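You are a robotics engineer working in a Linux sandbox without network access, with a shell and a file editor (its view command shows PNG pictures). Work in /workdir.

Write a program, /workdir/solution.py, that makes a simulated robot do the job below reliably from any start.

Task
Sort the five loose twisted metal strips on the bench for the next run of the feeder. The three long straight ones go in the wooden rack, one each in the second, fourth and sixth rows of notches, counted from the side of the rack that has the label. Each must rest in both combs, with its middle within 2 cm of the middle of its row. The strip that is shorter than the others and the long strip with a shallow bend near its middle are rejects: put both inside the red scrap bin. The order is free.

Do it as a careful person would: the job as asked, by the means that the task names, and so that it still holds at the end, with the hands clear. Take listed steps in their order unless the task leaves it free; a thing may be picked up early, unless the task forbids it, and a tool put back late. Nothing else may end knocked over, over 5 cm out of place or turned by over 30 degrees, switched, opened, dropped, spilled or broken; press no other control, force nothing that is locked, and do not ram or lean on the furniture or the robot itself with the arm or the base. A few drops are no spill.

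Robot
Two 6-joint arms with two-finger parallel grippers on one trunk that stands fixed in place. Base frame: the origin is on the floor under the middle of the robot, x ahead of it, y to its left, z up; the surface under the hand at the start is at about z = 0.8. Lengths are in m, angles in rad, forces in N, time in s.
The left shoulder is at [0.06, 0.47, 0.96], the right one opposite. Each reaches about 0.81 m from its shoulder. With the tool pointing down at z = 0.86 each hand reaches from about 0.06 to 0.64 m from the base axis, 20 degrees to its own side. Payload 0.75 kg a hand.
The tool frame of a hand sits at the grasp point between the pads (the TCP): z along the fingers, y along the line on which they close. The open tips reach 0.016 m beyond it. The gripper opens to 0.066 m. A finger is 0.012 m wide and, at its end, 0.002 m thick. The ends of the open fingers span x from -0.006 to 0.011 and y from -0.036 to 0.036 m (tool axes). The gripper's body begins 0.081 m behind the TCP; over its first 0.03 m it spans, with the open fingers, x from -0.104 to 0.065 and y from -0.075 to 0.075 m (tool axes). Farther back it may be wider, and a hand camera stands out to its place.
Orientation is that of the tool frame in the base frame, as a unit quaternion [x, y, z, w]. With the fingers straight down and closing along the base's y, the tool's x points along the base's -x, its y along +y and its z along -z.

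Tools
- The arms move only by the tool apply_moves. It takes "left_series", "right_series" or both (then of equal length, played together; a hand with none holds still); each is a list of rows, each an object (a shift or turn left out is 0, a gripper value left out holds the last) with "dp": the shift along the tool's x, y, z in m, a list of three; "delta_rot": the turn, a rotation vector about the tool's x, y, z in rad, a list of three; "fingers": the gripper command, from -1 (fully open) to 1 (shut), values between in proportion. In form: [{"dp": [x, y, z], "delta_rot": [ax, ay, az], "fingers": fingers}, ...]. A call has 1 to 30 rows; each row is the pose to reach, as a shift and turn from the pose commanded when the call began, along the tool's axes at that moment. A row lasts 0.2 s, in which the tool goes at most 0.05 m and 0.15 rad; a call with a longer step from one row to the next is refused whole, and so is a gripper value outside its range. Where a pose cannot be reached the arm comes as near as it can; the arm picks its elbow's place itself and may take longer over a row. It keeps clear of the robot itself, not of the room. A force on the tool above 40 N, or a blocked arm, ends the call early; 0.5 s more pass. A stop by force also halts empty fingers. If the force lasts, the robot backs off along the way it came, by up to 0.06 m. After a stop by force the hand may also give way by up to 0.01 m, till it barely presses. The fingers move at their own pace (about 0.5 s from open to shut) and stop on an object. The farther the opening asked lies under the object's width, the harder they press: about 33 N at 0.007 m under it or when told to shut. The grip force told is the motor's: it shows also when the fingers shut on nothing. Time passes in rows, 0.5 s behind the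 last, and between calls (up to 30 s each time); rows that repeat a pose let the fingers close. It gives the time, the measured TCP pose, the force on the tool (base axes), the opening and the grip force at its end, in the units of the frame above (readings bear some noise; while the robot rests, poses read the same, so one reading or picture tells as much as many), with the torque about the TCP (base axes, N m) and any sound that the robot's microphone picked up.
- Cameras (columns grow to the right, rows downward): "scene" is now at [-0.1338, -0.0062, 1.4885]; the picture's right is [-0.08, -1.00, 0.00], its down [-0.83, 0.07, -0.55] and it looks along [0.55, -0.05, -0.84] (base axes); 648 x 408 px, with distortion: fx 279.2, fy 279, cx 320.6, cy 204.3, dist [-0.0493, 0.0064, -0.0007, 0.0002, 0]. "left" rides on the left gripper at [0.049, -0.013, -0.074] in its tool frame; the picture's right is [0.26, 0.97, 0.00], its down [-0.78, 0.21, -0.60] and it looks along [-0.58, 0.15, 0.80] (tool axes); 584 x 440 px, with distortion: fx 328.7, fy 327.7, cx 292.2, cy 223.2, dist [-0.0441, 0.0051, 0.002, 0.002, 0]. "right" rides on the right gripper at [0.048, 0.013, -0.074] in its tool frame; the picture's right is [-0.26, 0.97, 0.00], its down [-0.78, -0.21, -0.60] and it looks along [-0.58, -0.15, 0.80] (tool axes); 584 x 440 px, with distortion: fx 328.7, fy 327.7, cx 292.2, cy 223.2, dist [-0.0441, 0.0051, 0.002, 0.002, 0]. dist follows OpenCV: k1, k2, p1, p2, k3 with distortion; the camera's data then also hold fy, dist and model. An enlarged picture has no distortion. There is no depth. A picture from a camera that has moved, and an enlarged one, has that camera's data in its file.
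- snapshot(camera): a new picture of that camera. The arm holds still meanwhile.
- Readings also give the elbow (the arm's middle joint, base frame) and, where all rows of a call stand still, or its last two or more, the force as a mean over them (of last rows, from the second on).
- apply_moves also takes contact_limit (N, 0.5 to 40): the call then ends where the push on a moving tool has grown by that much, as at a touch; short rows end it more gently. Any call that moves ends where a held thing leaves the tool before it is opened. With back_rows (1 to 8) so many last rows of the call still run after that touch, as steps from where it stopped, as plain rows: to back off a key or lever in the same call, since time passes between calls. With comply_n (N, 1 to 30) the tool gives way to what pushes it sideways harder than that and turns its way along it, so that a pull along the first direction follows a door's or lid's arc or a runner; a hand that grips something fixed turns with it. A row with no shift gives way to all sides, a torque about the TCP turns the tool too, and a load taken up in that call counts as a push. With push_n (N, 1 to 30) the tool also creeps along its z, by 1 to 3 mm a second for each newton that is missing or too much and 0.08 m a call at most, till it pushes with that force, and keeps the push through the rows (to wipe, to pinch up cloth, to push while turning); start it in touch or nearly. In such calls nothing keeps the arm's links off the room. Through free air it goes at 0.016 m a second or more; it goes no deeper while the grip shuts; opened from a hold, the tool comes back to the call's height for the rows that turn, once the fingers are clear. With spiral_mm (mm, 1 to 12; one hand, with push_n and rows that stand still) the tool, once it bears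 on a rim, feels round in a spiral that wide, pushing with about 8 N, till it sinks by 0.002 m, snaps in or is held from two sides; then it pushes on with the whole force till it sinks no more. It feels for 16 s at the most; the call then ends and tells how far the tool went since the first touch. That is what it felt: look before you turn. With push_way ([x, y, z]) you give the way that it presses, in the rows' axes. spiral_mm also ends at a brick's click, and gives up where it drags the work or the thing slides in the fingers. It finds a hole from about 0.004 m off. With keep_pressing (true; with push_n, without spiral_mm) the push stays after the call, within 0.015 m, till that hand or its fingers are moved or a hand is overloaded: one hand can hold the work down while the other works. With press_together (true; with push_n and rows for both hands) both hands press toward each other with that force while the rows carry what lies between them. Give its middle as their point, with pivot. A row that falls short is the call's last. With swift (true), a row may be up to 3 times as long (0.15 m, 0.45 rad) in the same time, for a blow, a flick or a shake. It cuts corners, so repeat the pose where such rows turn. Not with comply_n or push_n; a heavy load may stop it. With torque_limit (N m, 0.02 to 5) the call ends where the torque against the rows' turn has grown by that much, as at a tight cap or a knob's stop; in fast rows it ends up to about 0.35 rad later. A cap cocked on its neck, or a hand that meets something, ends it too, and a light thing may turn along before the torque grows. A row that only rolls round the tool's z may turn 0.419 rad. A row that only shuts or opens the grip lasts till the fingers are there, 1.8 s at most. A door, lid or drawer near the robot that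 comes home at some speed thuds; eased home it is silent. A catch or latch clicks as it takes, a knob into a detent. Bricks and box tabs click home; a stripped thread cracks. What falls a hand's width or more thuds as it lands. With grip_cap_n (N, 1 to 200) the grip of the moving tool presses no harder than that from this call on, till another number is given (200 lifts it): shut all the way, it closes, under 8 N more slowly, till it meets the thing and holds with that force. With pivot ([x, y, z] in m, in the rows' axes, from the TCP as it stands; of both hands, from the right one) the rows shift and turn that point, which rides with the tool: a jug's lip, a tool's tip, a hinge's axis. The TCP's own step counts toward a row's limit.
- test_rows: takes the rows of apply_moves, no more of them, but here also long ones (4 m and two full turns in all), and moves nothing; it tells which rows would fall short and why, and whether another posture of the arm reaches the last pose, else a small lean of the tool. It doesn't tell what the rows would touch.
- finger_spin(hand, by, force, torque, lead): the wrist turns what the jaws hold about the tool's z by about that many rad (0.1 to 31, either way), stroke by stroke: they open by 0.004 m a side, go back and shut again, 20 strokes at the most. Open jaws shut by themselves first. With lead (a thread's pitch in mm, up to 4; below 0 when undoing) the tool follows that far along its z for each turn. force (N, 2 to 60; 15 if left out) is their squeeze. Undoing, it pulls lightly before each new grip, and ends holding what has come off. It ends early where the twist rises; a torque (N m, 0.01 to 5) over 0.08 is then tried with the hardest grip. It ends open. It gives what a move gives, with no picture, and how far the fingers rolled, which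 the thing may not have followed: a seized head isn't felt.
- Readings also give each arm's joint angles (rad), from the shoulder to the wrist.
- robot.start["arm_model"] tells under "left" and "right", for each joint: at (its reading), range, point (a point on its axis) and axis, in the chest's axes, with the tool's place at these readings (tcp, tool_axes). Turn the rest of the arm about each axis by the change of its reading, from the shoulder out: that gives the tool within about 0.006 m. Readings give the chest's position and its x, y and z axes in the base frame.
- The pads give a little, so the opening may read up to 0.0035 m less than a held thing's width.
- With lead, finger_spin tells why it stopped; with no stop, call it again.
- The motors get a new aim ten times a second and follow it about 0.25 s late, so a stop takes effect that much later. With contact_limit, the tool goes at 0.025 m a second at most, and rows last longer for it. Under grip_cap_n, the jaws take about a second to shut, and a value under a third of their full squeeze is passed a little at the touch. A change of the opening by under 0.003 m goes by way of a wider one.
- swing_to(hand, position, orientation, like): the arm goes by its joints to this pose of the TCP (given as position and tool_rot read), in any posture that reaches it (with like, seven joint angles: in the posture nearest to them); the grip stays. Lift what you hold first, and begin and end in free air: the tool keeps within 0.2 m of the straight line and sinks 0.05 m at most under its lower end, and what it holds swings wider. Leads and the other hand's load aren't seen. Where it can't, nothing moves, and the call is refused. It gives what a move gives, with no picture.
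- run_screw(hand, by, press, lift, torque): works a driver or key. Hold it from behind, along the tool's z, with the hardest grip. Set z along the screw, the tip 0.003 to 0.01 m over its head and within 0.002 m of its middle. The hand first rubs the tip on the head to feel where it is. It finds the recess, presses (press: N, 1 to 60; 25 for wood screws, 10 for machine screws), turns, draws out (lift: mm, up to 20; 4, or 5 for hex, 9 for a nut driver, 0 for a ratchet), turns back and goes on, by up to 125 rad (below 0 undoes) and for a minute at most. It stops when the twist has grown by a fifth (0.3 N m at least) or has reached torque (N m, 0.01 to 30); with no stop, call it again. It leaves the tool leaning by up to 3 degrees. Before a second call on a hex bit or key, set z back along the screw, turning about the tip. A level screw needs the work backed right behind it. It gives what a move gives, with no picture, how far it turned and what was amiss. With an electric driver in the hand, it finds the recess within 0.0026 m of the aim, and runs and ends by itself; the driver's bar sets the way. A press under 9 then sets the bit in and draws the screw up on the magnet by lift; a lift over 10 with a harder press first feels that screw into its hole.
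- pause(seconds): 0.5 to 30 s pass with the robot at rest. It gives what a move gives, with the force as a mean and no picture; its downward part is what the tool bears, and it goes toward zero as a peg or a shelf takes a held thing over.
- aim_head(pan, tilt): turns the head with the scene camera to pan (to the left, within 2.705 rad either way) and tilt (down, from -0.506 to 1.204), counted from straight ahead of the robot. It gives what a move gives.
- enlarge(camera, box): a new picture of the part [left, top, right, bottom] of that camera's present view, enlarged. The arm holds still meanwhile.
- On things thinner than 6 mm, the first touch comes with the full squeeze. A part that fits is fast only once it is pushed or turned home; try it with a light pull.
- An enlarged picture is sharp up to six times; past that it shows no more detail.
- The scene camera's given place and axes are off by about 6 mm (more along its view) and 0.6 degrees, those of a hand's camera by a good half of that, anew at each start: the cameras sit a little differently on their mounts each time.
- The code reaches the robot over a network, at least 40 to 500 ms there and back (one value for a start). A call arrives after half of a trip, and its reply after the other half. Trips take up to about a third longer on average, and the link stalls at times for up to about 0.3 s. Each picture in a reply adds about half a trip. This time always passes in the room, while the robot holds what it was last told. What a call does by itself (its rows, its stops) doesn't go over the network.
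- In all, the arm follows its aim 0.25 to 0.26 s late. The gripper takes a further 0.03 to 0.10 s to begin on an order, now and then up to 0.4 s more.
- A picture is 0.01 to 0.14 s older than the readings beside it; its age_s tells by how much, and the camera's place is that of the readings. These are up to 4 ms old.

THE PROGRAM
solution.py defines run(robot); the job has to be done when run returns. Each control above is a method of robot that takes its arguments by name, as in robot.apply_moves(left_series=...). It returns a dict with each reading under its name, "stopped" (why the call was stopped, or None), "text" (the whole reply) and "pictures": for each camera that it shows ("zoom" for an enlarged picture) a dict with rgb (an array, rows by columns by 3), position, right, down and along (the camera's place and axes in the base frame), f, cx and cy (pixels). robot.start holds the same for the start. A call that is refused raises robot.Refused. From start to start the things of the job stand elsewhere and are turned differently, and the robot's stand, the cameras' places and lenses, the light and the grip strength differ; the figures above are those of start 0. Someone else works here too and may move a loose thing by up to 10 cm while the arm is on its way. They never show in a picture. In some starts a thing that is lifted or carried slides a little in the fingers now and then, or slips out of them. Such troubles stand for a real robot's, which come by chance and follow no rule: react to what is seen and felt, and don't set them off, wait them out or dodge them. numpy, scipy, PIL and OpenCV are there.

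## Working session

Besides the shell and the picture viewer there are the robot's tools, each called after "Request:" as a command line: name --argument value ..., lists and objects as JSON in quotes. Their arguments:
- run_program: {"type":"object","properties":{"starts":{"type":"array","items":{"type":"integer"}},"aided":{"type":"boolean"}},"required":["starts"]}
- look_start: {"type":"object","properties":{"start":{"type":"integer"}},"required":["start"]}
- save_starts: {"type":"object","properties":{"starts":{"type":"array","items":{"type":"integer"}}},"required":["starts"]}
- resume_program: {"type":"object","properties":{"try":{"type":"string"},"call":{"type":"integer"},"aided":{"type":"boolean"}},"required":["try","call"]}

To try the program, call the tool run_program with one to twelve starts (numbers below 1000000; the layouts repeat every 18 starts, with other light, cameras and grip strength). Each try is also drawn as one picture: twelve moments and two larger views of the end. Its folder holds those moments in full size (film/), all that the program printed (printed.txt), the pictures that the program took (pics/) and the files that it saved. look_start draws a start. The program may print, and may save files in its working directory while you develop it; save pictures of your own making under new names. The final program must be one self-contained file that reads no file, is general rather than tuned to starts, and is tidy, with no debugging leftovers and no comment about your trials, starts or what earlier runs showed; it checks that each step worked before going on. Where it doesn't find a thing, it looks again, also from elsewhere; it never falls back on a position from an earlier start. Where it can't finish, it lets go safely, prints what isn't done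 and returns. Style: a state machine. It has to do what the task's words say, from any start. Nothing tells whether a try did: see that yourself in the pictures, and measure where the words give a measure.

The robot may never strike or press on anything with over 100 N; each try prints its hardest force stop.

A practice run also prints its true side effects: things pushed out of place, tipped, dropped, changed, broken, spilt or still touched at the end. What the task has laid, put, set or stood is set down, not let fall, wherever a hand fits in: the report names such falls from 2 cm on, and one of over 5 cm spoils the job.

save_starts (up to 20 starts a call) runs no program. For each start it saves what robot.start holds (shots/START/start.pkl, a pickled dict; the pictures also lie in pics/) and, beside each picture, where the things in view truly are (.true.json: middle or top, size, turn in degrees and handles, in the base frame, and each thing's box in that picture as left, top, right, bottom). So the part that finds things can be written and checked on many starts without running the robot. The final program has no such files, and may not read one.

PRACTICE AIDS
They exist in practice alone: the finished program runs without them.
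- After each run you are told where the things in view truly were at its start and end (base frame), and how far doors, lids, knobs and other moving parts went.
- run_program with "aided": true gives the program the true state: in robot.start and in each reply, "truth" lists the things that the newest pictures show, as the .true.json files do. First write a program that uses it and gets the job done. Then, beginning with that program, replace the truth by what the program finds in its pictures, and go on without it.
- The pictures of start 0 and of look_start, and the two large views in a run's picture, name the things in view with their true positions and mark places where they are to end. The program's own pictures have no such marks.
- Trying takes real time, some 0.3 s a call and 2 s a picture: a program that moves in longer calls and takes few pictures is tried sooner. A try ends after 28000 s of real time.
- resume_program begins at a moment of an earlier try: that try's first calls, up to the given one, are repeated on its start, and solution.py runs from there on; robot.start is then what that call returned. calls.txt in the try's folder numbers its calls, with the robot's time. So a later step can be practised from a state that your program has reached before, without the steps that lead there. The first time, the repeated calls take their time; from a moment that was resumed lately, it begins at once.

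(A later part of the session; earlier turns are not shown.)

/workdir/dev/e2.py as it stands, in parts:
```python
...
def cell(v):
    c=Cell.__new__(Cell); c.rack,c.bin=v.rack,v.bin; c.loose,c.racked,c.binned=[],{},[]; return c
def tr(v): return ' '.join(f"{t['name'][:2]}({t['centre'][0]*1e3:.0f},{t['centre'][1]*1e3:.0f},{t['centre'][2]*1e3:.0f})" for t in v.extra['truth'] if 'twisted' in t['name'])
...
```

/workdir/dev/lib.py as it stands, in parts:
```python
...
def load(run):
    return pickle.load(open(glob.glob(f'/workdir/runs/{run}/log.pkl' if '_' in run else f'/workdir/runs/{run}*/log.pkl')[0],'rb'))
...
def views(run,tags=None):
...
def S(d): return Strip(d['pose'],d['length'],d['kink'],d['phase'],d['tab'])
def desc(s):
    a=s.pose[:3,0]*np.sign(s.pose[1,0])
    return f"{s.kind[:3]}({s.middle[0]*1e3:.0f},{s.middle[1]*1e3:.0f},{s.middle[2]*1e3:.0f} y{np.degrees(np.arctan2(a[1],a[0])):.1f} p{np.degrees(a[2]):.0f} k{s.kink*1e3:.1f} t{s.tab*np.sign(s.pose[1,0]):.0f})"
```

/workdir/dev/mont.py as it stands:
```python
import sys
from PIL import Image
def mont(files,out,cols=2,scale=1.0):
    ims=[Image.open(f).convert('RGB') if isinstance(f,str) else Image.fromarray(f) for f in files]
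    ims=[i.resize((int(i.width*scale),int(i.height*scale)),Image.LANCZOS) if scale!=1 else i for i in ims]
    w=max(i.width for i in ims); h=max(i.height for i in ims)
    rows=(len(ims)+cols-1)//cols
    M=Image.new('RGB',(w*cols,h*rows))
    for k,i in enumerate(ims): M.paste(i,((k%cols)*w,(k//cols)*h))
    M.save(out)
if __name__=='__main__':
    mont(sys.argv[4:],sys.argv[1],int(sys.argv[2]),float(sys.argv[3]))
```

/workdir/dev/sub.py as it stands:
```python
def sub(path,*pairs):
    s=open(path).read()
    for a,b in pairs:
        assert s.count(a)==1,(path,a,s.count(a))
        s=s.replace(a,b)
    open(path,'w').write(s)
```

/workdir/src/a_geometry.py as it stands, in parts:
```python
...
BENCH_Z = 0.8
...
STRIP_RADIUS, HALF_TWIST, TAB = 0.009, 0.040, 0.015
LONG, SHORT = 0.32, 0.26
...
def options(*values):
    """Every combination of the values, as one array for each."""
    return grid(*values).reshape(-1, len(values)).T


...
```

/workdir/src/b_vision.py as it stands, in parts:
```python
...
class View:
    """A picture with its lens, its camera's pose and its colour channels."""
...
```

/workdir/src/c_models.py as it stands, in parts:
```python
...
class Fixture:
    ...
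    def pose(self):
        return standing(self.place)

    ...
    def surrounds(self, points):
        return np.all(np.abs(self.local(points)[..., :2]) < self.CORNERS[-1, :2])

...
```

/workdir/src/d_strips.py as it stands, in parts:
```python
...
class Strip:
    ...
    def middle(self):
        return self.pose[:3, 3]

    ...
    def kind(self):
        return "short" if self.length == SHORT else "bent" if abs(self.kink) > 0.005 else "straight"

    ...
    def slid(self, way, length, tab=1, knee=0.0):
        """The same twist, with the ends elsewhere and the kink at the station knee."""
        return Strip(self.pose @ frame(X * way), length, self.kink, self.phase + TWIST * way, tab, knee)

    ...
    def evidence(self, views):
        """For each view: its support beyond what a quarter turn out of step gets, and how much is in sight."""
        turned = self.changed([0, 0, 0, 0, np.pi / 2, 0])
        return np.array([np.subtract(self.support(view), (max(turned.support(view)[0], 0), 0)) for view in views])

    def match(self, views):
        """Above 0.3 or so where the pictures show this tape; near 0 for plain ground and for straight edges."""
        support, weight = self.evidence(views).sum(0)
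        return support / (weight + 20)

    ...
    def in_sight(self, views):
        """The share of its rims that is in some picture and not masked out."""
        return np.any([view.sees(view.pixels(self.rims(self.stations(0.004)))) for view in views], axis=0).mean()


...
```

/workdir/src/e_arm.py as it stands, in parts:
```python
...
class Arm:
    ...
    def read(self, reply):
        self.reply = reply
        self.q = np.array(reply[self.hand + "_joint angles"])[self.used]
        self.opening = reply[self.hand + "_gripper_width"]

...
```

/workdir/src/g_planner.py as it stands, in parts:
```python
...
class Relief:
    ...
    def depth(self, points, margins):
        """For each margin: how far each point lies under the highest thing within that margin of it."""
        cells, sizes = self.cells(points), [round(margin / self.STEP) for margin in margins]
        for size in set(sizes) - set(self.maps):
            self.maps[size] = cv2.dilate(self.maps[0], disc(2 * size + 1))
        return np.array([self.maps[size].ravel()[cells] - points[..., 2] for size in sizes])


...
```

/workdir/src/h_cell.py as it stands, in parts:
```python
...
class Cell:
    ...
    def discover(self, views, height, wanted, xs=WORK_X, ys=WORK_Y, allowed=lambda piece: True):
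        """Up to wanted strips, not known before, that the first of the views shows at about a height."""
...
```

```bash
cd /workdir && cat src/i_job.py dev/harness.py dev/lib.py dev/e2.py
```

```text
# ---------------------------------------------------------------- the state machine

class Job:
    """Each state is a method that returns the next state. A Setback leads to recover."""

    HEAD_AIMS = [(-0.15, 0.8), (-0.1, 0.9), (-0.25, 0.75), (0.0, 0.8), (-0.15, 0.7)]
    MOST_STEPS, MOST_SETBACKS, MOST_PICKS, MOST_SEARCHES = 300, 20, 20, 3

    def __init__(self, robot):
        self.robot, self.cell = robot, Cell(robot)
        self.aims, self.calibrated = list(self.HEAD_AIMS), False
        self.setbacks = self.picks = self.searches = self.troubles_with_load = 0
        self.unsure, self.tried_grasps = [], []
        self.arm = self.strip = self.goal = self.ignored = self.grasp_pose = self.held = self.release_pose = None

    def run(self):
        state = self.locate
        for _ in range(self.MOST_STEPS):
            try:
                state = state()
            except (Setback, self.robot.Refused) as trouble:
                print(f"{state.__name__}: {trouble}")
                self.setbacks += 1
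                state = self.recover
            if state is None or self.setbacks > self.MOST_SETBACKS:
                break
        self.finish()

    def locate(self):
        """Find rack and bin, with the head aimed differently each time."""
        cell, self.calibrated = self.cell, False
        if not self.aims:
            return None
        for arm in cell.arms:
            cell.park(arm)
        cell.begin(*self.aims.pop(0))
        cell.rack, cell.bin = (cell.find_fixture(kind, view) for kind, view in zip((Rack, Bin), cell.tiles()))
        return self.calibrate

    def calibrate(self):
        cell = self.cell
        for arm, fixture, tile, distances, height in ((cell.right, cell.rack, cell.TILES[0], (0.2, 0.36), 0.94),
                                                      (cell.left, cell.bin, cell.TILES[1], (0.3, 0.5), 1.0)):
            worked = cell.calibrate(arm, fixture, distances, height)
            way = cell.track(fixture, cell.scene_view(tile), least=np.inf)
            if not worked or way is None or way > 0.004:
                raise Setback(f"the {arm.hand} arm's pictures do not agree with the scene camera's")
        self.calibrated = True
        return self.survey

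    def survey(self):
        """With the arms out of the way, see what has moved and what is left to do."""
        cell = self.cell
        for arm in cell.arms:
            cell.park(arm)
        views = cell.tiles()
        if any(cell.track(fixture, view) is None for fixture, view in zip((cell.rack, cell.bin), views)):
            return self.locate
        cell.review(views)
        if len(cell.strips) < 5 or not cell.loose:
            for view in views:
                for strip in cell.discover(view, views, BENCH_Z + 0.015, in_bin=False):
                    self.note(strip)
        return self.choose

    def note(self, strip):
        """Take in a strip that the scene camera has found, after a closer look."""
        cell = self.cell
        views = [cell.scene_view(strip.slid(0, 0.4, 1).corners)]
        strip = strip.fitted(views, Strip.SIGHTED).with_ends(views, (SHORT, LONG), 0.04).fitted(views, Strip.STILL)
        cell.loose.append(strip)
        if strip.raised or sum(other.kind == strip.kind for other in cell.strips) > KINDS[strip.kind]:
            self.unsure.append(strip)

    def choose(self):
        """Pick the next strip, the arm, the goal and the grasp."""
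        cell = self.cell
        self.unsure = [strip for strip in self.unsure if strip in cell.loose]
        if self.unsure:
            self.strip, self.goal = self.unsure.pop(), None
            self.arm = cell.left if self.strip.middle[1] > -0.1 else cell.right
            return self.inspect
        if not cell.loose:
            return self.search if len(cell.strips) < 5 else None
        if self.picks == self.MOST_PICKS:
            return None
        for self.strip, self.arm, self.goal, self.ignored in self.routes():
            self.grasp_pose = cell.planner(self.arm, self.ignored).grasp(self.strip, self.goal, self.staleness)
            if self.grasp_pose is not None:
                self.picks += 1
                return self.approach
        return self.search if len(cell.strips) < 5 else None

    def routes(self):
        """Ways to go on, the best first: a strip, an arm, a goal and the strips that the fingers may touch."""
        cell = self.cell
        strips = sorted(cell.loose, key=lambda strip: (not strip.raised, list(KINDS).index(strip.kind), -strip.middle[0]))
        for direct, jostle in ((True, False), (False, False), (True, True), (False, True)):
            for strip in strips:
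                goal = self.goal_for(strip) if direct else BenchGoal()
                for arm in cell.arms[::1 if strip.kind == "straight" else -1] if goal else ():
                    yield strip, arm, goal, cell.loose[:] if jostle else [strip]

    def goal_for(self, strip):
        """The bin for a reject; else the farthest free row, or the nearest for a strip that lies on the rack."""
        rack = self.cell.rack
        if strip.kind != "straight":
            return BinGoal(self.cell.bin)
        rows = [row for row in ROWS if row not in self.cell.racked]
        if rack.surrounds(strip.middle):
            rows.sort(key=lambda row: abs(rack.seat(row)[0] - rack.local(strip.middle)[0]))
        return RowGoal(rack, rows[0]) if rows else None

    def staleness(self, tools):
        """A cost for grasps like those that were tried before."""
        return sum(8.0 * (np.linalg.norm(tools[:, :3, 3] - tried[:3, 3], axis=1) < 0.015) for tried in self.tried_grasps)

    def approach(self):
        """Come down on the strip in stages, and correct the grasp by a picture at each."""
        cell, arm = self.cell, self.arm
        for height, speed, spread in ((0.08, 0.04, Strip.NEARED), (0.03, 0.015, Strip.STILL)):
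            cell.travel(arm, shifted(self.grasp_pose, Z * height), speed)
            arm.settle(shifted(self.grasp_pose, Z * height), 0.002 if height < 0.05 else 0.01)
            views = [cell.hand_view(arm)]
            strip = self.strip.fitted(views, spread)
            cell.forget(self.strip)
            if strip.match(views) < Strip.LEAST_MATCH - 0.06:
                raise Setback("the strip is no longer where it was")
            self.grasp_pose = cell.planner(arm, self.ignored).grasps(strip, self.remoteness)[0][0]
            self.strip = strip
            cell.loose.append(strip)
            if height > 0.05:
                arm.grip(Planner.OPENING)
        return self.grasp

    def remoteness(self, tools):
        """A cost for grasps unlike the chosen one."""
        return (excess(np.linalg.norm(tools[:, :3, 3] - self.grasp_pose[:3, 3], axis=1), 0.015, 0.001)
                + excess(np.linalg.norm(tools[:, :3, :3] - self.grasp_pose[:3, :3], axis=(1, 2)), 0.04, 0.01))

    def grasp(self):
        arm = self.arm
        self.tried_grasps.append(self.grasp_pose)
        arm.move(shifted(self.grasp_pose, Z * Planner.PINCH_HEIGHT), 0.008)
        arm.grip(Planner.PINCH)
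        arm.move(self.grasp_pose, 0.003, learn=False)
        self.cell.forget(self.strip)
        self.held, self.troubles_with_load = self.strip.carried(invert(arm.tool())), 0
        arm.grip(0)
        self.check_grip()
        arm.move(shifted(arm.tool(), Z * 0.03))
        return self.lift

    def check_grip(self):
        if not self.arm.holds:
            raise Setback("there is no strip in the fingers")

    def measure_load(self):
        """See how the strip sits in the fingers, and plan where to let go of it."""
        cell, arm = self.cell, self.arm
        self.check_grip()
        views = [cell.hand_view(arm)]
        strip = self.held.carried(arm.tool())
        views.append(cell.scene_view(strip.corners + np.sign(strip.corners - strip.middle) * 0.02))
        strip = strip.sought(views, Strip.HELD, 8, pivot=carry(invert(self.held.pose), X * PAD_X)[0])
        if strip.match(views) < Strip.LEAST_MATCH:
            raise Setback("the strip in the fingers cannot be made out")
        strip = strip.with_ends(views, [strip.length], 0.06)
        self.held = strip.carried(invert(arm.tool()))
        self.plan_release()

    def plan_release(self):
        tool = self.arm.tool()
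        release = self.cell.planner(self.arm).release(self.held.carried(tool), tool, self.goal)
        if not release:
            raise Setback("the strip cannot be laid down as it is held")
        self.release_pose = release[0]

    def lift(self):
        self.measure_load()
        return self.carry

    def carry(self):
        self.cell.travel(self.arm, shifted(self.release_pose, Z * self.goal.hover), 0.03, self.held.axis())
        return self.align

    def align(self):
        """Over the goal: check that it has not moved and that the strip has not slid."""
        cell, arm, fixture = self.cell, self.arm, self.goal.fixture
        if fixture:
            way = cell.track(fixture, cell.scene_view(cell.TILES[fixture is cell.bin]), least=0.003)
            if way is None or way > 0.003:
                return self.stand_by
        planned = self.release_pose
        self.measure_load()
        return self.lay if np.linalg.norm(gap(planned, self.release_pose)[:3]) < 0.02 else self.carry

    def stand_by(self):
        """The goal seems to have moved: get out of the scene camera's way and look at it."""
        cell, fixture = self.cell, self.goal.fixture
        self.arm.move(shifted(self.arm.tool(), Z * 0.03))
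        cell.park(self.arm, self.held.axis())
        views = cell.tiles()
        if cell.track(fixture, views[fixture is cell.bin]) is None:
            raise Setback("the goal is not in sight")
        self.plan_release()
        return self.carry

    def lay(self):
        arm, goal = self.arm, self.goal
        for height, tolerance in ((goal.hover, 0.003), (0.013, 0.0012)):
            arm.settle(shifted(self.release_pose, Z * height), tolerance)
        self.check_grip()
        arm.move(shifted(self.release_pose, Z * 0.001), 0.005, learn=False)
        self.strip = self.held.carried(arm.tool())
        arm.grip(goal.opening)
        self.held = None
        arm.move(shifted(arm.tool(), Z * goal.hover))
        arm.grip(FULL_OPENING)
        if not goal.fixture:
            return self.survey
        if goal.fixture is self.cell.bin:
            self.strip = self.strip.carried(frame(Z * (BENCH_Z + BIN_WALL + STRIP_RADIUS - self.strip.middle[2])))
        self.cell.loose.append(self.strip)
        return self.inspect

    def inspect(self):
        """Look at a strip from near by, to tell how it lies."""
        cell, arm, strip, views = self.cell, self.arm, self.strip, []
        in_bin = cell.bin.surrounds(strip.middle)
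        for pose in cell.planner(arm, [strip]).lookouts(strip.axis(strip.stations(0.03)), 3):
            cell.travel(arm, pose)
            views.append(cell.hand_view(arm))
            cell.park(arm)
            both = views + ([] if in_bin else [cell.scene_view(strip.slid(0, 0.4, 1).corners)])
            found = strip.sought(both, np.multiply(Strip.LAID, (2, 1, 1, 2, 1, 2) if in_bin else 1), 12)
            found = found.with_ends(both, [found.length] if self.goal else (SHORT, LONG), 0.04).fitted(both, Strip.STILL)
            others = [other for other in cell.strips if other is not strip]
            if found.match(views[-1:]) > Strip.LEAST_MATCH - 0.04 and not any(found.overlaps(other, views[-1]) for other in others):
                cell.forget(strip)
                cell.file(found)
                return self.survey
        cell.forget(strip)
        raise Setback("the strip is not to be seen where it should lie")

    def search(self):
        """Look with the hands' cameras for strips that the scene camera does not show."""
        cell = self.cell
        self.searches += 1
        if self.searches > self.MOST_SEARCHES:
            return None
        line = np.outer(np.linspace(-0.16, 0.16, 9), Y) + Z * 0.02
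        for arm, pose in ((cell.left, cell.bin.pose), (cell.right, cell.rack.pose),
                          (cell.left, standing((0.33, 0.15, 0))), (cell.right, standing((0.33, -0.33, 0)))):
            points = carry(pose, np.vstack([line - 0.05 * X, line + 0.05 * X]))
            for lookout in cell.planner(arm).lookouts(points, self.searches + 1)[-2:]:
                cell.travel(arm, lookout)
                views = [cell.hand_view(arm)]
                for height in (0.015, 0.06, 0.12):
                    for strip in cell.discover(views[0], views, BENCH_Z + height, in_bin=True):
                        cell.file(strip)
            cell.park(arm)
            if len(cell.strips) >= 5:
                break
        return self.choose

    def recover(self):
        """After a setback: back off, then go on with the load, set it down, or begin with a new survey."""
        for arm in self.cell.arms:
            if arm.stopped:
                arm.back_off()
        if not self.calibrated:
            return self.locate
        if self.held and self.arm.holds:
            self.troubles_with_load += 1
            if self.troubles_with_load > 1:
                self.goal = BenchGoal()
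            return self.lift if self.troubles_with_load < 4 else self.let_go
        self.held = None
        if self.arm and self.arm.opening < Planner.OPENING - 0.005:
            self.arm.grip(Planner.OPENING)
        return self.survey

    def let_go(self):
        """Lower the load straight down onto whatever is under it, and open."""
        arm, load, self.held = self.arm, self.held.axis(), None
        lowest = shifted(arm.tool(), Z * (BENCH_Z + TIP_Z - arm.tool()[2, 3]))
        rise = self.cell.planner(arm).lifts(lowest[None], Planner.OPENING, [0.004], load)[0, 0]
        arm.move(shifted(lowest, Z * (rise + 0.003)))
        return self.recover

    def finish(self):
        """Leave the hands empty and clear, and tell what is not done."""
        cell = self.cell
        steps = [self.let_go] if self.held and self.arm.holds else []
        for step in (*steps, self.recover, lambda: cell.park(cell.right), lambda: cell.park(cell.left)):
            try:
                step()
            except (Setback, self.robot.Refused) as trouble:
                print(f"finish: {trouble}")
        left = [f"no strip is known to rest in row {row}" for row in sorted(ROWS) if row not in cell.racked]
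        left += [f"the {kind} strip is not known to be in the bin" for kind in ("short", "bent")
                 if kind not in [strip.kind for strip in cell.binned]]
        print("Not done: " + "; ".join(left) + "." if left else "Done: three strips are racked, two are in the bin.")


def run(robot):
    Job(robot).run()

# ---- dev harness
import pickle as _pk, time as _tm, traceback as _tb, functools as _ft
np.set_printoptions(linewidth=200,suppress=True,precision=1)
class Rec:
    def __init__(s, robot):
        s._r=robot; s.start=robot.start; s.Refused=robot.Refused; s.log=[('start',{},robot.start)]; s.truth=robot.start.get('truth'); s.t=0; s.f=open('trace.txt','w')
    def __getattr__(s,name):
        f=getattr(s._r,name)
        def call(**kw):
            r=f(**kw); s.log.append((name,kw,r)); s.t=r.get('time',s.t)
            if r.get('truth'): s.truth=r['truth']
            if r.get('stopped'): s.say('   STOP',r['stopped'])
            for k in r:
                if 'sound' in k and r[k]: s.say('   SOUND',r[k])
            return r
        return call
    def note(s,*a): s.log.append(('note',a,{}))
    def say(s,*a): print(*a,file=s.f,flush=True)
def _d(s):
    a=s.pose[:3,0]*np.sign(s.pose[1,0])
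    return f"{s.kind[:3]}({s.middle[0]*1e3:.0f},{s.middle[1]*1e3:.0f},{s.middle[2]*1e3:.0f} y{np.degrees(np.arctan2(a[1],a[0])):.1f} p{np.degrees(a[2]):.0f})"
def _T(R,near=None):
    T=[t for t in R.truth or [] if 'twisted' in t['name']]
    if near is not None and T: T=[min(T,key=lambda t:np.linalg.norm(t['centre']-near))]
    return ' '.join(f"T{t['name'][:2]}({t['centre'][0]*1e3:.0f},{t['centre'][1]*1e3:.0f},{t['centre'][2]*1e3:.0f} y{t['yaw']%180:.0f})" for t in T)
def run(robot):
    R=Rec(robot); last={}
    v0=Cell.view
    def view(c,viewer,picture):
        first=viewer not in c.tints; v=v0(c,viewer,picture)
        if not first: R.note('view',last.get('state'),v.pose,v.bench_tint,np.packbits(v.covered),viewer.tool() if viewer in c.arms else None,c.rack.place.copy() if c.rack else np.zeros(3),c.bin.place.copy() if c.bin else np.zeros(3),dict(truth=R.truth,strip=J.strip and dict(J.strip.__dict__),held=J.held and dict(J.held.__dict__),tool=J.arm and J.arm.tool()))
        return v
    Cell.view=view
    m0=Strip.match
    def match(s,vs): last['m']=m0(s,vs); return last['m']
    Strip.match=match
    mv0=Arm.move
    def move(a,pose,speed=0.012,learn=True):
        mv0(a,pose,speed,learn)
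        if not learn: g=gap(pose,a.tool()); R.say('   end miss',g[:3]*1e3,np.degrees(g[3:]),'F',a.reply[a.hand+'_force'])
    Arm.move=move
    t0=Cell.track
    def track(c,f,v,least=0.0):
        w=t0(c,f,v,least)
        if w is None or w>.0015: R.say('   track',type(f).__name__,w)
        return w
    Cell.track=track
    def wrap(name):
        f=getattr(Job,name)
        @_ft.wraps(f)
        def g(j):
            last['state']=name; c=j.cell; t=_tm.process_time(); n=len(R.log); err=''
            try: return f(j)
            except Exception as e: err='!! '+str(e)[:70]; raise
            finally:
                x=''
                if name in('survey','search'): x=' '.join(map(_d,c.loose))+f' R{list(c.racked)} B{len(c.binned)}'
                if name=='calibrate' and R.truth:
                    T0={t['name']:t for t in R.start['truth']}
                    x=f"off rack {(carry(c.rack.pose,c.rack.seat(4))-T0['fourth rack groove']['top'])[:2]*1e3} bin {(c.bin.place[:2]-T0['red scrap bin']['centre'][:2])*1e3}"
                if name in('choose','approach') and j.grasp_pose is not None and j.goal and j.strip:
                    h=invert(j.grasp_pose)@j.strip.pose; x=f"{_d(j.strip)} {j.arm.hand[0]} {type(j.goal).__name__}{getattr(j.goal,'row','')} lean{np.int32(np.degrees(j.grasp_pose[:2,2]))} h{h[:3,3]*1e3} y{np.degrees(h[1,0]/h[0,0]):.0f} m{last.get('m',0):.2f} "+_T(R,j.strip.middle)
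                if name in('grasp','lift','align') and j.held:
                    h=j.held.pose; s=j.held.carried(j.arm.tool()); x=f"w{j.arm.opening*1e3:.1f} h{h[:3,3]*1e3} y{np.degrees(h[1,0]/h[0,0]):.1f} p{np.degrees(h[2,0]/h[0,0]):.1f}"
                    if name!='grasp': x+=f" m{last['m']:.2f} {_d(s)} {_T(R,s.middle)}"
                    if name=='align': x+=f" rel lean{np.int32(np.degrees(j.release_pose[:2,2]))} z{(j.release_pose@h)[2,3]*1e3:.0f}"
                if name=='lay': x=_d(j.strip)
                if name=='inspect' and c.strips:
                    s=min(c.strips,key=lambda s:np.linalg.norm(s.middle-j.strip.middle)); x=f"{_d(s)} m{last['m']:.2f} {'LOOSE' if s in c.loose else 'ok'} {_T(R,s.middle)}"
                R.say(f'{n} {R.t:.0f}s c{_tm.process_time()-t:.0f} {name}',x,err)
        setattr(Job,name,g)
    for n in 'locate calibrate survey choose approach grasp lift carry align stand_by lay inspect search recover let_go'.split(): wrap(n)
    J=Job.__new__(Job); J.strip=J.held=J.arm=None; J.__init__(R)
    try: J.run()
    except Exception: print(_tb.format_exc()[-1500:])
    finally: _pk.dump(R.log,open('log.pkl','wb')); print('picks',J.picks,'time',R.t)
import glob,pickle,sys
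sys.path.insert(0,'/workdir/dev')
from mont import mont
for _f in sorted(glob.glob('/workdir/src/[a-y]_*.py')): exec(compile(open(_f).read(),_f,'exec'))
np.set_printoptions(linewidth=200,suppress=True,precision=3)
def campose(p): return frame(p['position'],square(np.column_stack([p['right'],p['down'],p['along']])))
def toolpose(r,h): return frame(r[h+'_position'],Rotation.from_quat(r[h+'_tool_rot']).as_matrix())
def draw(fit,k=0,base=None):
    o=fit.outlines[k]; im=(o.view.rgb if base is None else np.dstack([base]*3)).clip(0,255).astype(np.uint8).copy()
    off,w,s,_=o.match(fit.x,2)
    for q,a,b in zip(o.project(fit.x)[0],w,s):
        if o.view.shows(q): cv2.circle(im,tuple(np.int32(q*16)),14,(255,0,0) if a>.3 else (0,0,255) if b else (0,160,0),-1,cv2.LINE_AA,4)
    return im
def load(run):
    return pickle.load(open(glob.glob(f'/workdir/runs/{run}/log.pkl' if '_' in run else f'/workdir/runs/{run}*/log.pkl')[0],'rb'))
def overlay(view,strip,im=None,col=(255,0,0)):
    im=view.rgb.clip(0,255).astype(np.uint8).copy() if im is None else im
    s=strip.stations(0.001)
    for side in(-1,1):
        q=view.pixels(strip.axis(s)+side*strip.across(s)*STRIP_RADIUS)
        cv2.polylines(im,[np.int32(q*16)],False,col,1,cv2.LINE_AA,4)
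    return im
import json,time
class FakeRobot:
    def __init__(s,n): s.start=pickle.load(open(f'/workdir/shots/{n}/start.pkl','rb'))
def true_things(T):
    strips=[]; rack=bin_=None
    for t in T:
        n=t['name']
        if 'twisted' in n:
            a=np.radians(t['yaw']); d=np.array([np.cos(a),np.sin(a),0]); c=np.array(t['centre'])
            strips.append(Strip(lying(c-d,c+d),SHORT if 'short' in n else LONG,0.011 if 'bent' in n else 0,np.pi/2+TWIST*(0.145 if 'short' not in n else 0.115),-1))
        if n=='red scrap bin': bin_=Bin((*t['centre'][:2],np.radians(t['yaw'])))
        if n=='fourth rack groove': rack=Rack((t['top'][0]-0.015,t['top'][1],0))
    return rack,bin_,strips
def true_layout(n): return true_things(json.load(open(f'/workdir/shots/{n}/pics/000_scene.true.json'))['things'])
def views(run,tags=None):
    log=load(run); out=[]; w={}
    for i,(n,k,r) in enumerate(log):
        for h in('left','right'):
            if h+'_gripper_width' in r: w[h]=r[h+'_gripper_width']
        if n=='note' and k[0]=='view' and (tags is None or k[1] in tags):
            j=max(j for j in range(i) if log[j][2].get('pictures')); (cam,p),=log[j][2]['pictures'].items()
            v=View(p,k[2],k[3]); v.covered=np.unpackbits(k[4])[:v.covered.size].reshape(v.covered.shape)>0
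            v.tag,v.tool,v.rack,v.bin,v.extra,v.cam,v.index,v.opening=k[1],k[5],Rack(k[6]),Bin(k[7]),k[8],cam,i,w.get(cam); out.append(v)
    return out
def shade(v):
    im=v.rgb.clip(0,255).astype(np.uint8).copy(); im[v.covered]=im[v.covered]//2+np.uint8([0,0,60]); return im
def S(d): return Strip(d['pose'],d['length'],d['kink'],d['phase'],d['tab'])
def desc(s):
    a=s.pose[:3,0]*np.sign(s.pose[1,0])
    return f"{s.kind[:3]}({s.middle[0]*1e3:.0f},{s.middle[1]*1e3:.0f},{s.middle[2]*1e3:.0f} y{np.degrees(np.arctan2(a[1],a[0])):.1f} p{np.degrees(a[2]):.0f} k{s.kink*1e3:.1f} t{s.tab*np.sign(s.pose[1,0]):.0f})"
exec(open('/workdir/dev/lib.py').read())
def cell(v):
    c=Cell.__new__(Cell); c.rack,c.bin=v.rack,v.bin; c.loose,c.racked,c.binned=[],{},[]; return c
def tr(v): return ' '.join(f"{t['name'][:2]}({t['centre'][0]*1e3:.0f},{t['centre'][1]*1e3:.0f},{t['centre'][2]*1e3:.0f})" for t in v.extra['truth'] if 'twisted' in t['name'])
if __name__=='__main__':
  out=[]
  sets=[views(r,['tile']) for r in('007_start1','007_start17','007_start9')]
  V=views('008_start0'); sv=[v for v in V if v.tag=='survey']
  for pair in [s[k] for s in sets for k in(slice(0,2),slice(-2,None))]+[sv[:2],sv[-2:]]:
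    c=cell(pair[0]); t0=time.time()
    for vs in(pair,pair[::-1]): c.loose+=c.discover(vs,.815,9,allowed=lambda p:not c.bin.surrounds(p.middle))
    print(' '.join(f'{desc(s)}m{s.match(pair):.2f}' for s in c.loose),round(time.time()-t0,1)); print('    ',tr(pair[0]))
  for v in [v for v in V if v.tag=='inspect' and 125<v.index<185]:
    c=cell(v); t0=time.time(); F=c.discover([v],.812,3,allowed=lambda p:c.bin.surrounds(p.middle))
    print(' '.join(f'{desc(s)}m{s.match([v]):.2f}' for s in F),round(time.time()-t0,1)); print('    ',tr(v))
```

```bash
cd /workdir && OMP_NUM_THREADS=1 timeout 550 python dev/e2.py; ls runs; diff bak/src1/d_strips.py src/d_strips.py | head -150
```

```text
str(228,-329,811 y90.2 p1 k-0.4 t1)m0.44 str(335,-338,811 y90.3 p1 k0.4 t-1)m0.40 str(441,-357,810 y90.4 p1 k0.3 t-1)m0.37 ben(372,116,811 y93.8 p1 k10.1 t1)m0.39 sho(262,222,809 y95.6 p-0 k0.8 t-1)m0.43 15.0
     tw(443,-334,809) tw(338,-329,809) tw(231,-327,809) sh(262,222,809) be(379,120,809)
str(518,-288,833 y89.1 p0 k-0.6 t1)m0.43 str(579,-291,833 y89.8 p-0 k0.2 t1)m0.39 str(643,-289,838 y87.5 p3 k0.6 t-1)m0.38 12.8
     tw(645,-280,837) tw(580,-280,833) tw(520,-285,833) sh(579,136,813) be(561,102,821)
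str(273,-377,809 y90.1 p0 k0.1 t1)m0.41 str(310,-380,811 y90.5 p1 k-0.1 t1)m0.40 str(404,-379,810 y90.6 p1 k-0.4 t1)m0.38 ben(385,18,809 y85.9 p-0 k-9.2 t-1)m0.40 sho(291,58,810 y82.6 p1 k-0.3 t1)m0.42 20.8
     tw(410,-380,809) tw(316,-380,809) tw(278,-376,809) sh(297,57,809) be(384,14,809)
str(515,-329,833 y89.7 p0 k-0.2 t1)m0.43 str(575,-331,833 y91.0 p1 k0.3 t-1)m0.42 str(626,-339,839 y92.4 p2 k-0.5 t-1)m0.34 sho(587,106,815 y79.2 p0 k-13.0 t-1)m0.37 17.3
     tw(639,-329,833) tw(581,-329,833) tw(520,-331,833) sh(584,85,813) be(570,57,818)
str(302,-314,809 y90.1 p0 k-0.4 t1)m0.42 str(362,-343,809 y90.0 p0 k0.0 t1)m0.42 str(471,-332,811 y90.4 p1 k0.0 t1)m0.42 ben(397,95,810 y85.2 p-0 k-10.7 t1)m0.26 sho(271,207,809 y102.6 p0 k-1.6 t1)m0.48 25.2
     tw(474,-330,809) tw(364,-326,809) tw(304,-313,809) sh(275,195,809) be(406,89,809)
str(573,-277,837 y86.9 p2 k-0.4 t1)m0.43 str(628,-282,833 y89.7 p0 k-0.3 t1)m0.40 str(734,-298,811 y80.1 p-1 k2.8 t-1)m0.35 22.1
     tw(702,-278,839) tw(629,-281,833) tw(574,-277,837) sh(648,151,813) be(617,120,819)
str(211,-348,809 y89.4 p0 k-0.4 t1)m0.43 str(434,-375,809 y89.4 p0 k0.2 t1)m0.40 str(327,-384,809 y89.4 p0 k-0.1 t1)m0.39 ben(357,38,810 y87.4 p1 k10.3 t1)m0.40 sho(244,94,809 y83.8 p-0 k1.5 t-1)m0.43 30.1
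     tw(440,-373,809) tw(334,-383,809) tw(218,-349,809) sh(244,92,809) be(364,35,809)
str(514,-328,833 y89.7 p0 k-0.4 t1)m0.43 str(568,-346,838 y91.5 p2 k-0.7 t-1)m0.38 str(627,-344,838 y91.6 p2 k-1.7 t-1)m0.35 36.7
     tw(639,-330,833) tw(580,-331,833) tw(521,-329,833) sh(560,120,813) be(589,107,813)
sho(571,118,812 y100.2 p0 k0.2 t-1)m0.46 3.4
     tw(440,-373,809) tw(334,-383,809) tw(218,-349,809) sh(573,119,813) be(364,35,809)
sho(558,120,812 y99.1 p0 k0.7 t-1)m0.47 ben(585,88,812 y100.6 p0 k9.6 t-1)m0.40 7.8
     tw(440,-373,809) tw(334,-383,809) tw(218,-349,809) sh(560,120,813) be(589,107,813)
sho(558,120,812 y99.0 p-0 k-0.5 t-1)m0.55 sho(575,135,813 y98.1 p1 k1.2 t1)m0.47 7.1
     tw(440,-373,809) tw(334,-383,809) tw(218,-349,809) sh(560,120,813) be(589,107,813)
sho(557,125,812 y98.3 p0 k1.3 t1)m0.43 ben(586,84,812 y100.3 p0 k10.4 t-1)m0.40 7.5
     tw(440,-373,809) tw(334,-383,809) tw(218,-349,809) sh(560,120,813) be(589,107,813)
002_start0
003_start1
003_start3
003_start7
004_start0
004_start7
005_start0
006_start1
006_start17
007_start1
007_start17
007_start9
008_start0
7,8c7,16
<     def __init__(self, pose, length=LONG, kink=0.0, phase=0.0, tab=1):
<         self.pose, self.length, self.kink, self.phase, self.tab = pose, length, kink, phase, tab
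---
>     # Likely sizes of the six parts of a change (see changed).
>     STILL = (0.001, 0.0005, 0.002, 0.005, 0.1, 0.001)
>     SIGHTED = (0.003, 0.0003, 0.001, 0.02, 0.3, 0.008)
>     NEARED = (0.003, 0.001, 0.004, 0.015, 0.2, 0.001)
>     HELD = (0.002, 0.003, 0.05, 0.06, 0.3, 0.002)
>     LAID = (0.004, 0.004, 0.03, 0.025, 0.5, 0.003)
>     LEAST_MATCH = 0.24
> 
>     def __init__(self, pose, length=LONG, kink=0.0, phase=0.0, tab=1, knee=0.0):
>         self.pose, self.length, self.kink, self.phase, self.tab, self.knee = pose, length, kink, phase, tab, knee
26c34
<         return -np.clip(s / 0.01, -1, 1) * self.kink / (self.length / 2) * (self.pose[:3, 1] @ self.level[:3, 1])
---
>         return -np.clip(s / 0.01, -1, 1) * self.kink / (LONG / 2) * (self.pose[:3, 1] @ self.level[:3, 1])
36,37c44,50
<     def at(self, pose):
<         return Strip(pose, self.length, self.kink, self.phase, self.tab)
---
>     @property
>     def raised(self):
>         """Whether it lies on something other than the bench."""
>         return self.axis()[:, 2].max() > BENCH_Z + STRIP_RADIUS + 0.004
> 
>     def carried(self, motion):
>         return Strip(motion @ self.pose, self.length, self.kink, self.phase, self.tab)
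42c55
<         return Strip(pose, self.length, self.kink + x[5], self.phase + x[4], self.tab)
---
>         return Strip(pose, self.length, self.kink + x[5], self.phase + x[4], self.tab, self.knee)
44,47c57,59
<     def slid(self, way, length, tab):
<         """The same twist, with the ends elsewhere."""
<         pose = self.pose @ frame(X * way)
<         return Strip(pose, length, self.kink, self.phase + TWIST * way, tab)
---
>     def slid(self, way, length, tab=1, knee=0.0):
>         """The same twist, with the ends elsewhere and the kink at the station knee."""
>         return Strip(self.pose @ frame(X * way), length, self.kink, self.phase + TWIST * way, tab, knee)
55c67
<         aside = self.kink * (0.5 - np.abs(s) / (self.length / 2))
---
>         aside = self.kink * (0.5 - np.abs(s - self.knee) / (LONG / 2))
72a85,90
>     def hulls(self):
>         """Two convex sets of points that together enclose it."""
>         angle = np.linspace(0, 2 * np.pi, 12, endpoint=False)[:, None]
>         ring = STRIP_RADIUS * (np.cos(angle) * self.pose[:3, 1] + np.sin(angle) * self.pose[:3, 2])
>         return [(self.axis([0, end * self.length])[:, None] + ring).reshape(-1, 3) for end in (-0.5, 0.5)]
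> 
78,79c96,97
<     def support(self, views):
<         """How well its outline lies on edges in the pictures, and how much of it is in sight."""
---
>     def support(self, view):
>         """How well its outline lies on edges in a picture, and how much of it is in sight."""
83,90c101,109
<         agreement = weight = 0
<         for view in views:
<             tips = view.pixels(across), view.pixels(across + step) - view.pixels(across)
<             pixels, directions = np.hstack([self.traced(view, self.stations(0.002, 0.001)), tips])
<             weights = view.sees(pixels) * np.linalg.norm(directions, axis=1) ** 0.5
<             agreement += view.agreement(pixels[None], directions)[0] @ weights
<             weight += weights.sum()
<         return agreement, weight
---
>         tips = view.pixels(across), view.pixels(across + step) - view.pixels(across)
>         pixels, directions = np.hstack([self.traced(view, self.stations(0.002, 0.001)), tips])
>         weights = view.sees(pixels) * np.linalg.norm(directions, axis=1) ** 0.5
>         return view.agreement(pixels[None], directions)[0] @ weights, weights.sum()
> 
>     def evidence(self, views):
>         """For each view: its support beyond what a quarter turn out of step gets, and how much is in sight."""
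>         turned = self.changed([0, 0, 0, 0, np.pi / 2, 0])
>         return np.array([np.subtract(self.support(view), (max(turned.support(view)[0], 0), 0)) for view in views])
94,95c113,114
<         (agreement, weight), (chance, _) = self.support(views), self.changed([0, 0, 0, 0, np.pi / 2, 0]).support(views)
<         return (agreement - max(chance, 0)) / (weight + 20)
---
>         support, weight = self.evidence(views).sum(0)
>         return support / (weight + 20)
115a135,141
>     def sought(self, views, spread, tries, pivot=0.0):
>         """The best of several fits, all but one begun from guesses scattered around this strip."""
>         guesses = np.random.default_rng(0).normal(size=(tries, 6)) * spread * 1.5
>         guesses[0] = 0
>         return max((self.changed(x, pivot).fitted(views, spread, pivot) for x in guesses),
>                    key=lambda strip: strip.match(views))
> 
118,127c144,169
<         levels = [0.5 * agreement / (weight + 1e-9) for agreement, weight in (self.support([view]) for view in views)]
< 
<         def evidence(strip):
<             return sum(np.dot(strip.support([view]), (1, -level)) for view, level in zip(views, levels))
< 
<         best = self
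<         for ways in (np.arange(-reach, reach + 1e-6, 0.01), np.arange(-0.016, 0.017, 0.002)):
<             best = max((best.slid(way, length, tab) for way in ways for length in lengths for tab in (-1, 1)),
<                        key=evidence)
<         return best
---
>         views = [view for view in views if self.in_sight([view]) > 0.1] or views
>         support, weight = self.evidence(views).T
>         level = np.maximum(0.5 * support / (weight + 1), 0.15)
> 
>         def gain(choice):
>             support, weight = self.slid(*choice, knee=-choice[0]).evidence(views).T
>             return (support - level * weight).sum()
> 
>         way, length, _ = max(itertools.product(np.arange(-reach, reach + 1e-6, 0.01), lengths, (-1, 1)), key=gain)
>         return self.slid(*max(itertools.product(way + np.arange(-0.02, 0.021, 0.002), [length], (-1, 1)), key=gain))
> 
>     def rested(self, views, relief):
>         """This strip moved along the first view's rays to where it rests on things and has the right size."""
>         eye = views[0].pose[:3, 3]
>         heights = options(*[np.arange(0, 0.14, 0.003)] * 2) + BENCH_Z + STRIP_RADIUS
>         rays = carry(self.pose, np.outer((-0.5, 0.5), X * self.length)) - eye
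>         ends = eye + rays[:, None] * ((heights - eye[2]) / rays[:, 2:])[..., None]
>         sunk = relief.depth(np.linspace(*ends, 160)[7:-7] - Z * STRIP_RADIUS, [0])[0]
>         resting = np.all(np.abs(sunk.reshape(2, len(sunk) // 2, -1).max(1)) < 0.0022, axis=0)
>         choices = [Strip(lying(*pair), self.length, self.kink, self.level_phase, self.tab)
>                    for pair in np.swapaxes(ends, 0, 1)[resting]]
>         return max(choices + [self], key=lambda strip: strip.match(views) - 0.06 * (strip is self) - strip.middle[2] / 2)
> 
>     def in_sight(self, views):
>         """The share of its rims that is in some picture and not masked out."""
>         return np.any([view.sees(view.pixels(self.rims(self.stations(0.004)))) for view in views], axis=0).mean()
152,154c194,198
< def sightings(view, height, step=0.003):
<     """Level strips at a height, wherever a picture shows five turns of tape in a row; the likeliest first."""
<     points = bench_grid(height, step)
---
> def sightings(view, height, xs, ys, step=0.003):
>     """Level pieces of tape at a height, wherever a picture shows five turns in a row; the likeliest first."""
>     points = bench_grid(height, step, xs, ys)
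>     if view.sees(view.pixels(points)).sum() < 100:
>         return []
157c201
<     peaks = np.argwhere((best >= cv2.dilate(best, disc(3))) & (best > 0.2))
---
>     peaks = np.argwhere((best >= cv2.dilate(best, disc(3))) & (best > 0.15))
164,166c208,221
<     found = [(score.max(), Strip(frame(points[tuple(peak)], rot(Z * yaws[score.argmax()]))))
<              for peak, score in zip(peaks, scores)]
<     return sorted(found, key=lambda pair: -pair[0])
---
>     return [Strip(frame(points[tuple(peaks[k])], rot(Z * yaws[scores[k].argmax()])), 5 * HALF_TWIST)
```

```bash
cd /workdir && cp -r src bak/src2 && cat dev/sub.py && cat > /tmp/ed.py <<'EOF'
import sys; sys.path.insert(0,'/workdir/dev')
from sub import sub
sub('src/d_strips.py',
('''        heights = options(*[np.arange(0, 0.14, 0.003)] * 2) + BENCH_Z + STRIP_RADIUS''',
 '''        heights = options(*[np.arange(0, 0.14, 0.004)] * 2) + BENCH_Z + STRIP_RADIUS'''),
('''        sunk = relief.depth(np.linspace(*ends, 160)[7:-7] - Z * STRIP_RADIUS, [0])[0]
        resting = np.all(np.abs(sunk.reshape(2, len(sunk) // 2, -1).max(1)) < 0.0022, axis=0)
''','''        sunk = relief.depth(np.linspace(*ends, 160)[5:-5] - Z * STRIP_RADIUS, [0])[0].reshape(3, 50, -1).max(1)
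        resting = (sunk.max(0) < 0.0022) & (sunk[::2].min(0) > -0.0022)
'''))
EOF
python /tmp/ed.py
cat > dev/e3.py <<'EOF'
exec(open('/workdir/dev/e2.py').read().split("if __name__")[0])
import os
if not os.path.exists('/tmp/e3.pkl'):
  D=[]
  sets=[views(r,['tile']) for r in('007_start1','007_start17','007_start9')]
  V=views('008_start0'); sv=[v for v in V if v.tag=='survey']
  for pair in [s[k] for s in sets for k in(slice(0,2),slice(-2,None))]+[sv[:2],sv[-2:]]:
    c=cell(pair[0])
    for vs in(pair,pair[::-1]): c.loose+=c.discover(vs,.815,9,allowed=lambda p:not c.bin.surrounds(p.middle))
    print(' '.join(f'{desc(s)}m{s.match(pair):.2f}' for s in c.loose)); print('    ',tr(pair[0]))
    for v in pair: v.fields={}
    D.append(([(v.picture,v.pose,v.bench_tint,v.covered) for v in pair],[dict(s.__dict__) for s in c.loose],pair[0].extra['truth']))
  pickle.dump(D,open('/tmp/e3.pkl','wb'))
EOF
OMP_NUM_THREADS=1 timeout 550 python dev/e3.py
```

```text
def sub(path,*pairs):
    s=open(path).read()
    for a,b in pairs:
        assert s.count(a)==1,(path,a,s.count(a))
        s=s.replace(a,b)
    open(path,'w').write(s)
str(229,-330,809 y90.0 p0 k-0.3 t1)m0.44 str(336,-340,809 y90.0 p0 k0.7 t-1)m0.40 str(442,-357,809 y90.0 p0 k0.4 t-1)m0.37 ben(373,119,809 y93.1 p0 k10.7 t1)m0.39 sho(262,222,809 y95.6 p-0 k0.8 t-1)m0.43
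     tw(443,-334,809) tw(338,-329,809) tw(231,-327,809) sh(262,222,809) be(379,120,809)
str(518,-288,833 y89.1 p0 k-0.6 t1)m0.43 str(579,-291,833 y89.8 p-0 k0.2 t1)m0.39 str(643,-289,837 y87.7 p3 k0.6 t-1)m0.38
     tw(645,-280,837) tw(580,-280,833) tw(520,-285,833) sh(579,136,813) be(561,102,821)
str(273,-377,809 y90.1 p0 k0.1 t1)m0.41 str(310,-380,809 y90.2 p0 k-0.3 t1)m0.40 str(405,-379,809 y90.2 p0 k-0.2 t1)m0.37 ben(385,18,809 y85.9 p-0 k-9.2 t-1)m0.40 sho(292,58,809 y82.2 p0 k-0.2 t1)m0.42
     tw(410,-380,809) tw(316,-380,809) tw(278,-376,809) sh(297,57,809) be(384,14,809)
str(515,-329,833 y89.7 p0 k-0.2 t1)m0.43 str(575,-330,833 y90.1 p0 k0.7 t-1)m0.42 str(626,-339,839 y92.4 p2 k-0.5 t-1)m0.34 sho(587,106,815 y79.2 p0 k-13.0 t-1)m0.37
     tw(639,-329,833) tw(581,-329,833) tw(520,-331,833) sh(584,85,813) be(570,57,818)
str(302,-314,809 y90.1 p0 k-0.4 t1)m0.42 str(362,-343,809 y90.0 p0 k0.0 t1)m0.42 str(473,-333,809 y90.0 p0 k-0.0 t1)m0.42 ben(398,95,809 y85.6 p0 k-10.5 t1)m0.26 sho(271,207,809 y102.6 p0 k-1.6 t1)m0.48
     tw(474,-330,809) tw(364,-326,809) tw(304,-313,809) sh(275,195,809) be(406,89,809)
str(594,-301,815 y84.3 p-0 k0.4 t-1)m0.43 str(628,-282,833 y89.7 p0 k-0.3 t1)m0.40 str(731,-297,813 y79.0 p-1 k3.2 t-1)m0.36
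     tw(702,-278,839) tw(629,-281,833) tw(574,-277,837) sh(648,151,813) be(617,120,819)
str(211,-348,809 y89.4 p0 k-0.4 t1)m0.43 str(434,-375,809 y89.4 p0 k0.2 t1)m0.40 str(327,-384,809 y89.4 p0 k-0.1 t1)m0.39 ben(358,38,809 y87.0 p0 k10.3 t1)m0.40 sho(244,94,809 y83.8 p-0 k1.5 t-1)m0.43
     tw(440,-373,809) tw(334,-383,809) tw(218,-349,809) sh(244,92,809) be(364,35,809)
str(514,-328,833 y89.7 p0 k-0.4 t1)m0.43 str(573,-336,833 y89.4 p0 k-0.6 t-1)m0.37 str(627,-344,837 y91.4 p2 k-1.6 t-1)m0.35
     tw(639,-330,833) tw(580,-331,833) tw(521,-329,833) sh(560,120,813) be(589,107,813)
```

```bash
cd /workdir && cat > dev/e4.py <<'EOF'
exec(open('/workdir/dev/lib.py').read())
D=pickle.load(open('/tmp/e3.pkl','rb'))
def mk(p):
    v=View(*p[:3]); v.covered=p[3]; return v
def plain(self, views, lengths, reach, fine_plain=True, coarse_plain=False):
    views = [view for view in views if self.in_sight([view]) > 0.1] or views
    def mkgain(f):
        support, weight = f(self).T
        level = np.maximum(0.5 * support / (weight + 1), 0.15)
        def gain(choice):
            support, weight = f(self.slid(*choice, knee=-choice[0])).T
            return (support - level * weight).sum()
        return gain
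    E=lambda s:s.evidence(views); P=lambda s:np.array([s.support(v) for v in views])
    way, length, _ = max(itertools.product(np.arange(-reach, reach + 1e-6, 0.01), lengths, (-1, 1)), key=mkgain(P if coarse_plain else E))
    return self.slid(*max(itertools.product(way + np.arange(-0.024, 0.025, 0.002), [length], (-1, 1)), key=mkgain(P if fine_plain else E)))
for P,SS,T in D:
    vs=[mk(p) for p in P]
    for d in SS:
        s=S(d); t=min((t for t in T if 'twisted' in t['name']),key=lambda t:np.linalg.norm(t['centre']-s.middle))
        o=[]
        for a in ((False,False),(True,False),(True,True)):
            r=plain(s,vs,(SHORT,LONG),.04,*a); o.append(f"{r.kind[:2]} {(r.middle[1]-t['centre'][1])*1e3:4.0f} t{r.tab*np.sign(r.pose[1,0]):2.0f}")
        print(t['name'][:2],f"{t['centre'][0]*1e3:.0f},{t['centre'][2]*1e3:.0f}",' | '.join(o))
    print()
EOF
OMP_NUM_THREADS=1 timeout 550 python dev/e4.py
```

```text
tw 231,809 st   -3 t 1 | st   -3 t 1 | st   -3 t 1
tw 338,809 st  -11 t-1 | st   -3 t 1 | st   -3 t 1
tw 443,809 st  -23 t-1 | st   -3 t 1 | st   -3 t 1
be 379,809 be   -1 t 1 | be   -1 t 1 | be   -1 t 1
sh 262,809 sh   -0 t-1 | sh   -2 t-1 | sh   -2 t-1

tw 520,833 st   -3 t 1 | st   -3 t 1 | st   -3 t 1
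tw 580,833 st  -11 t 1 | st  -11 t 1 | st  -11 t 1
tw 645,837 st   -9 t-1 | st   -3 t 1 | st   -3 t 1

tw 278,809 st   -1 t 1 | st    1 t 1 | st    1 t 1
tw 316,809 st   -0 t 1 | st    2 t 1 | st    2 t 1
tw 410,809 st    1 t 1 | st    1 t 1 | st    1 t 1
be 384,809 be    4 t-1 | be    4 t-1 | be    4 t-1
sh 297,809 sh    1 t 1 | sh    1 t 1 | sh    1 t 1

tw 520,833 st    2 t 1 | st    2 t 1 | st    2 t 1
tw 581,833 st   -1 t-1 | st   -1 t-1 | st   -1 t-1
tw 639,833 st  -10 t-1 | st    4 t-1 | st    4 t-1
sh 584,813 sh   21 t-1 | sh   21 t-1 | sh   21 t-1

tw 304,809 st   -1 t 1 | st   -1 t 1 | st   -1 t 1
tw 364,809 st  -17 t 1 | st   -1 t 1 | st   -1 t 1
tw 474,809 st   -3 t 1 | st   -1 t 1 | st   -1 t 1
be 406,809 sh  -36 t 1 | sh  -34 t 1 | be    0 t-1
sh 275,809 sh   12 t 1 | sh   12 t 1 | sh   12 t 1

tw 574,837 st  -24 t-1 | st  -24 t-1 | st  -24 t-1
tw 629,833 st   -1 t 1 | st   -1 t 1 | st   -1 t 1
tw 702,839 st  -19 t-1 | st  -19 t-1 | st  -19 t-1

tw 218,809 st    1 t 1 | st    1 t 1 | st    1 t 1
tw 440,809 st   -2 t 1 | st   -0 t 1 | st   -0 t 1
tw 334,809 st   -1 t 1 | st    1 t 1 | st    1 t 1
be 364,809 be    3 t 1 | be    3 t 1 | be    3 t 1
sh 244,809 sh    2 t-1 | sh    2 t-1 | sh    2 t-1

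tw 521,833 st    1 t 1 | st    1 t 1 | st    1 t 1
tw 580,833 st   -5 t-1 | st   -5 t-1 | st   -5 t-1
tw 639,833 st  -14 t-1 | st   -2 t 1 | st   -2 t 1
```

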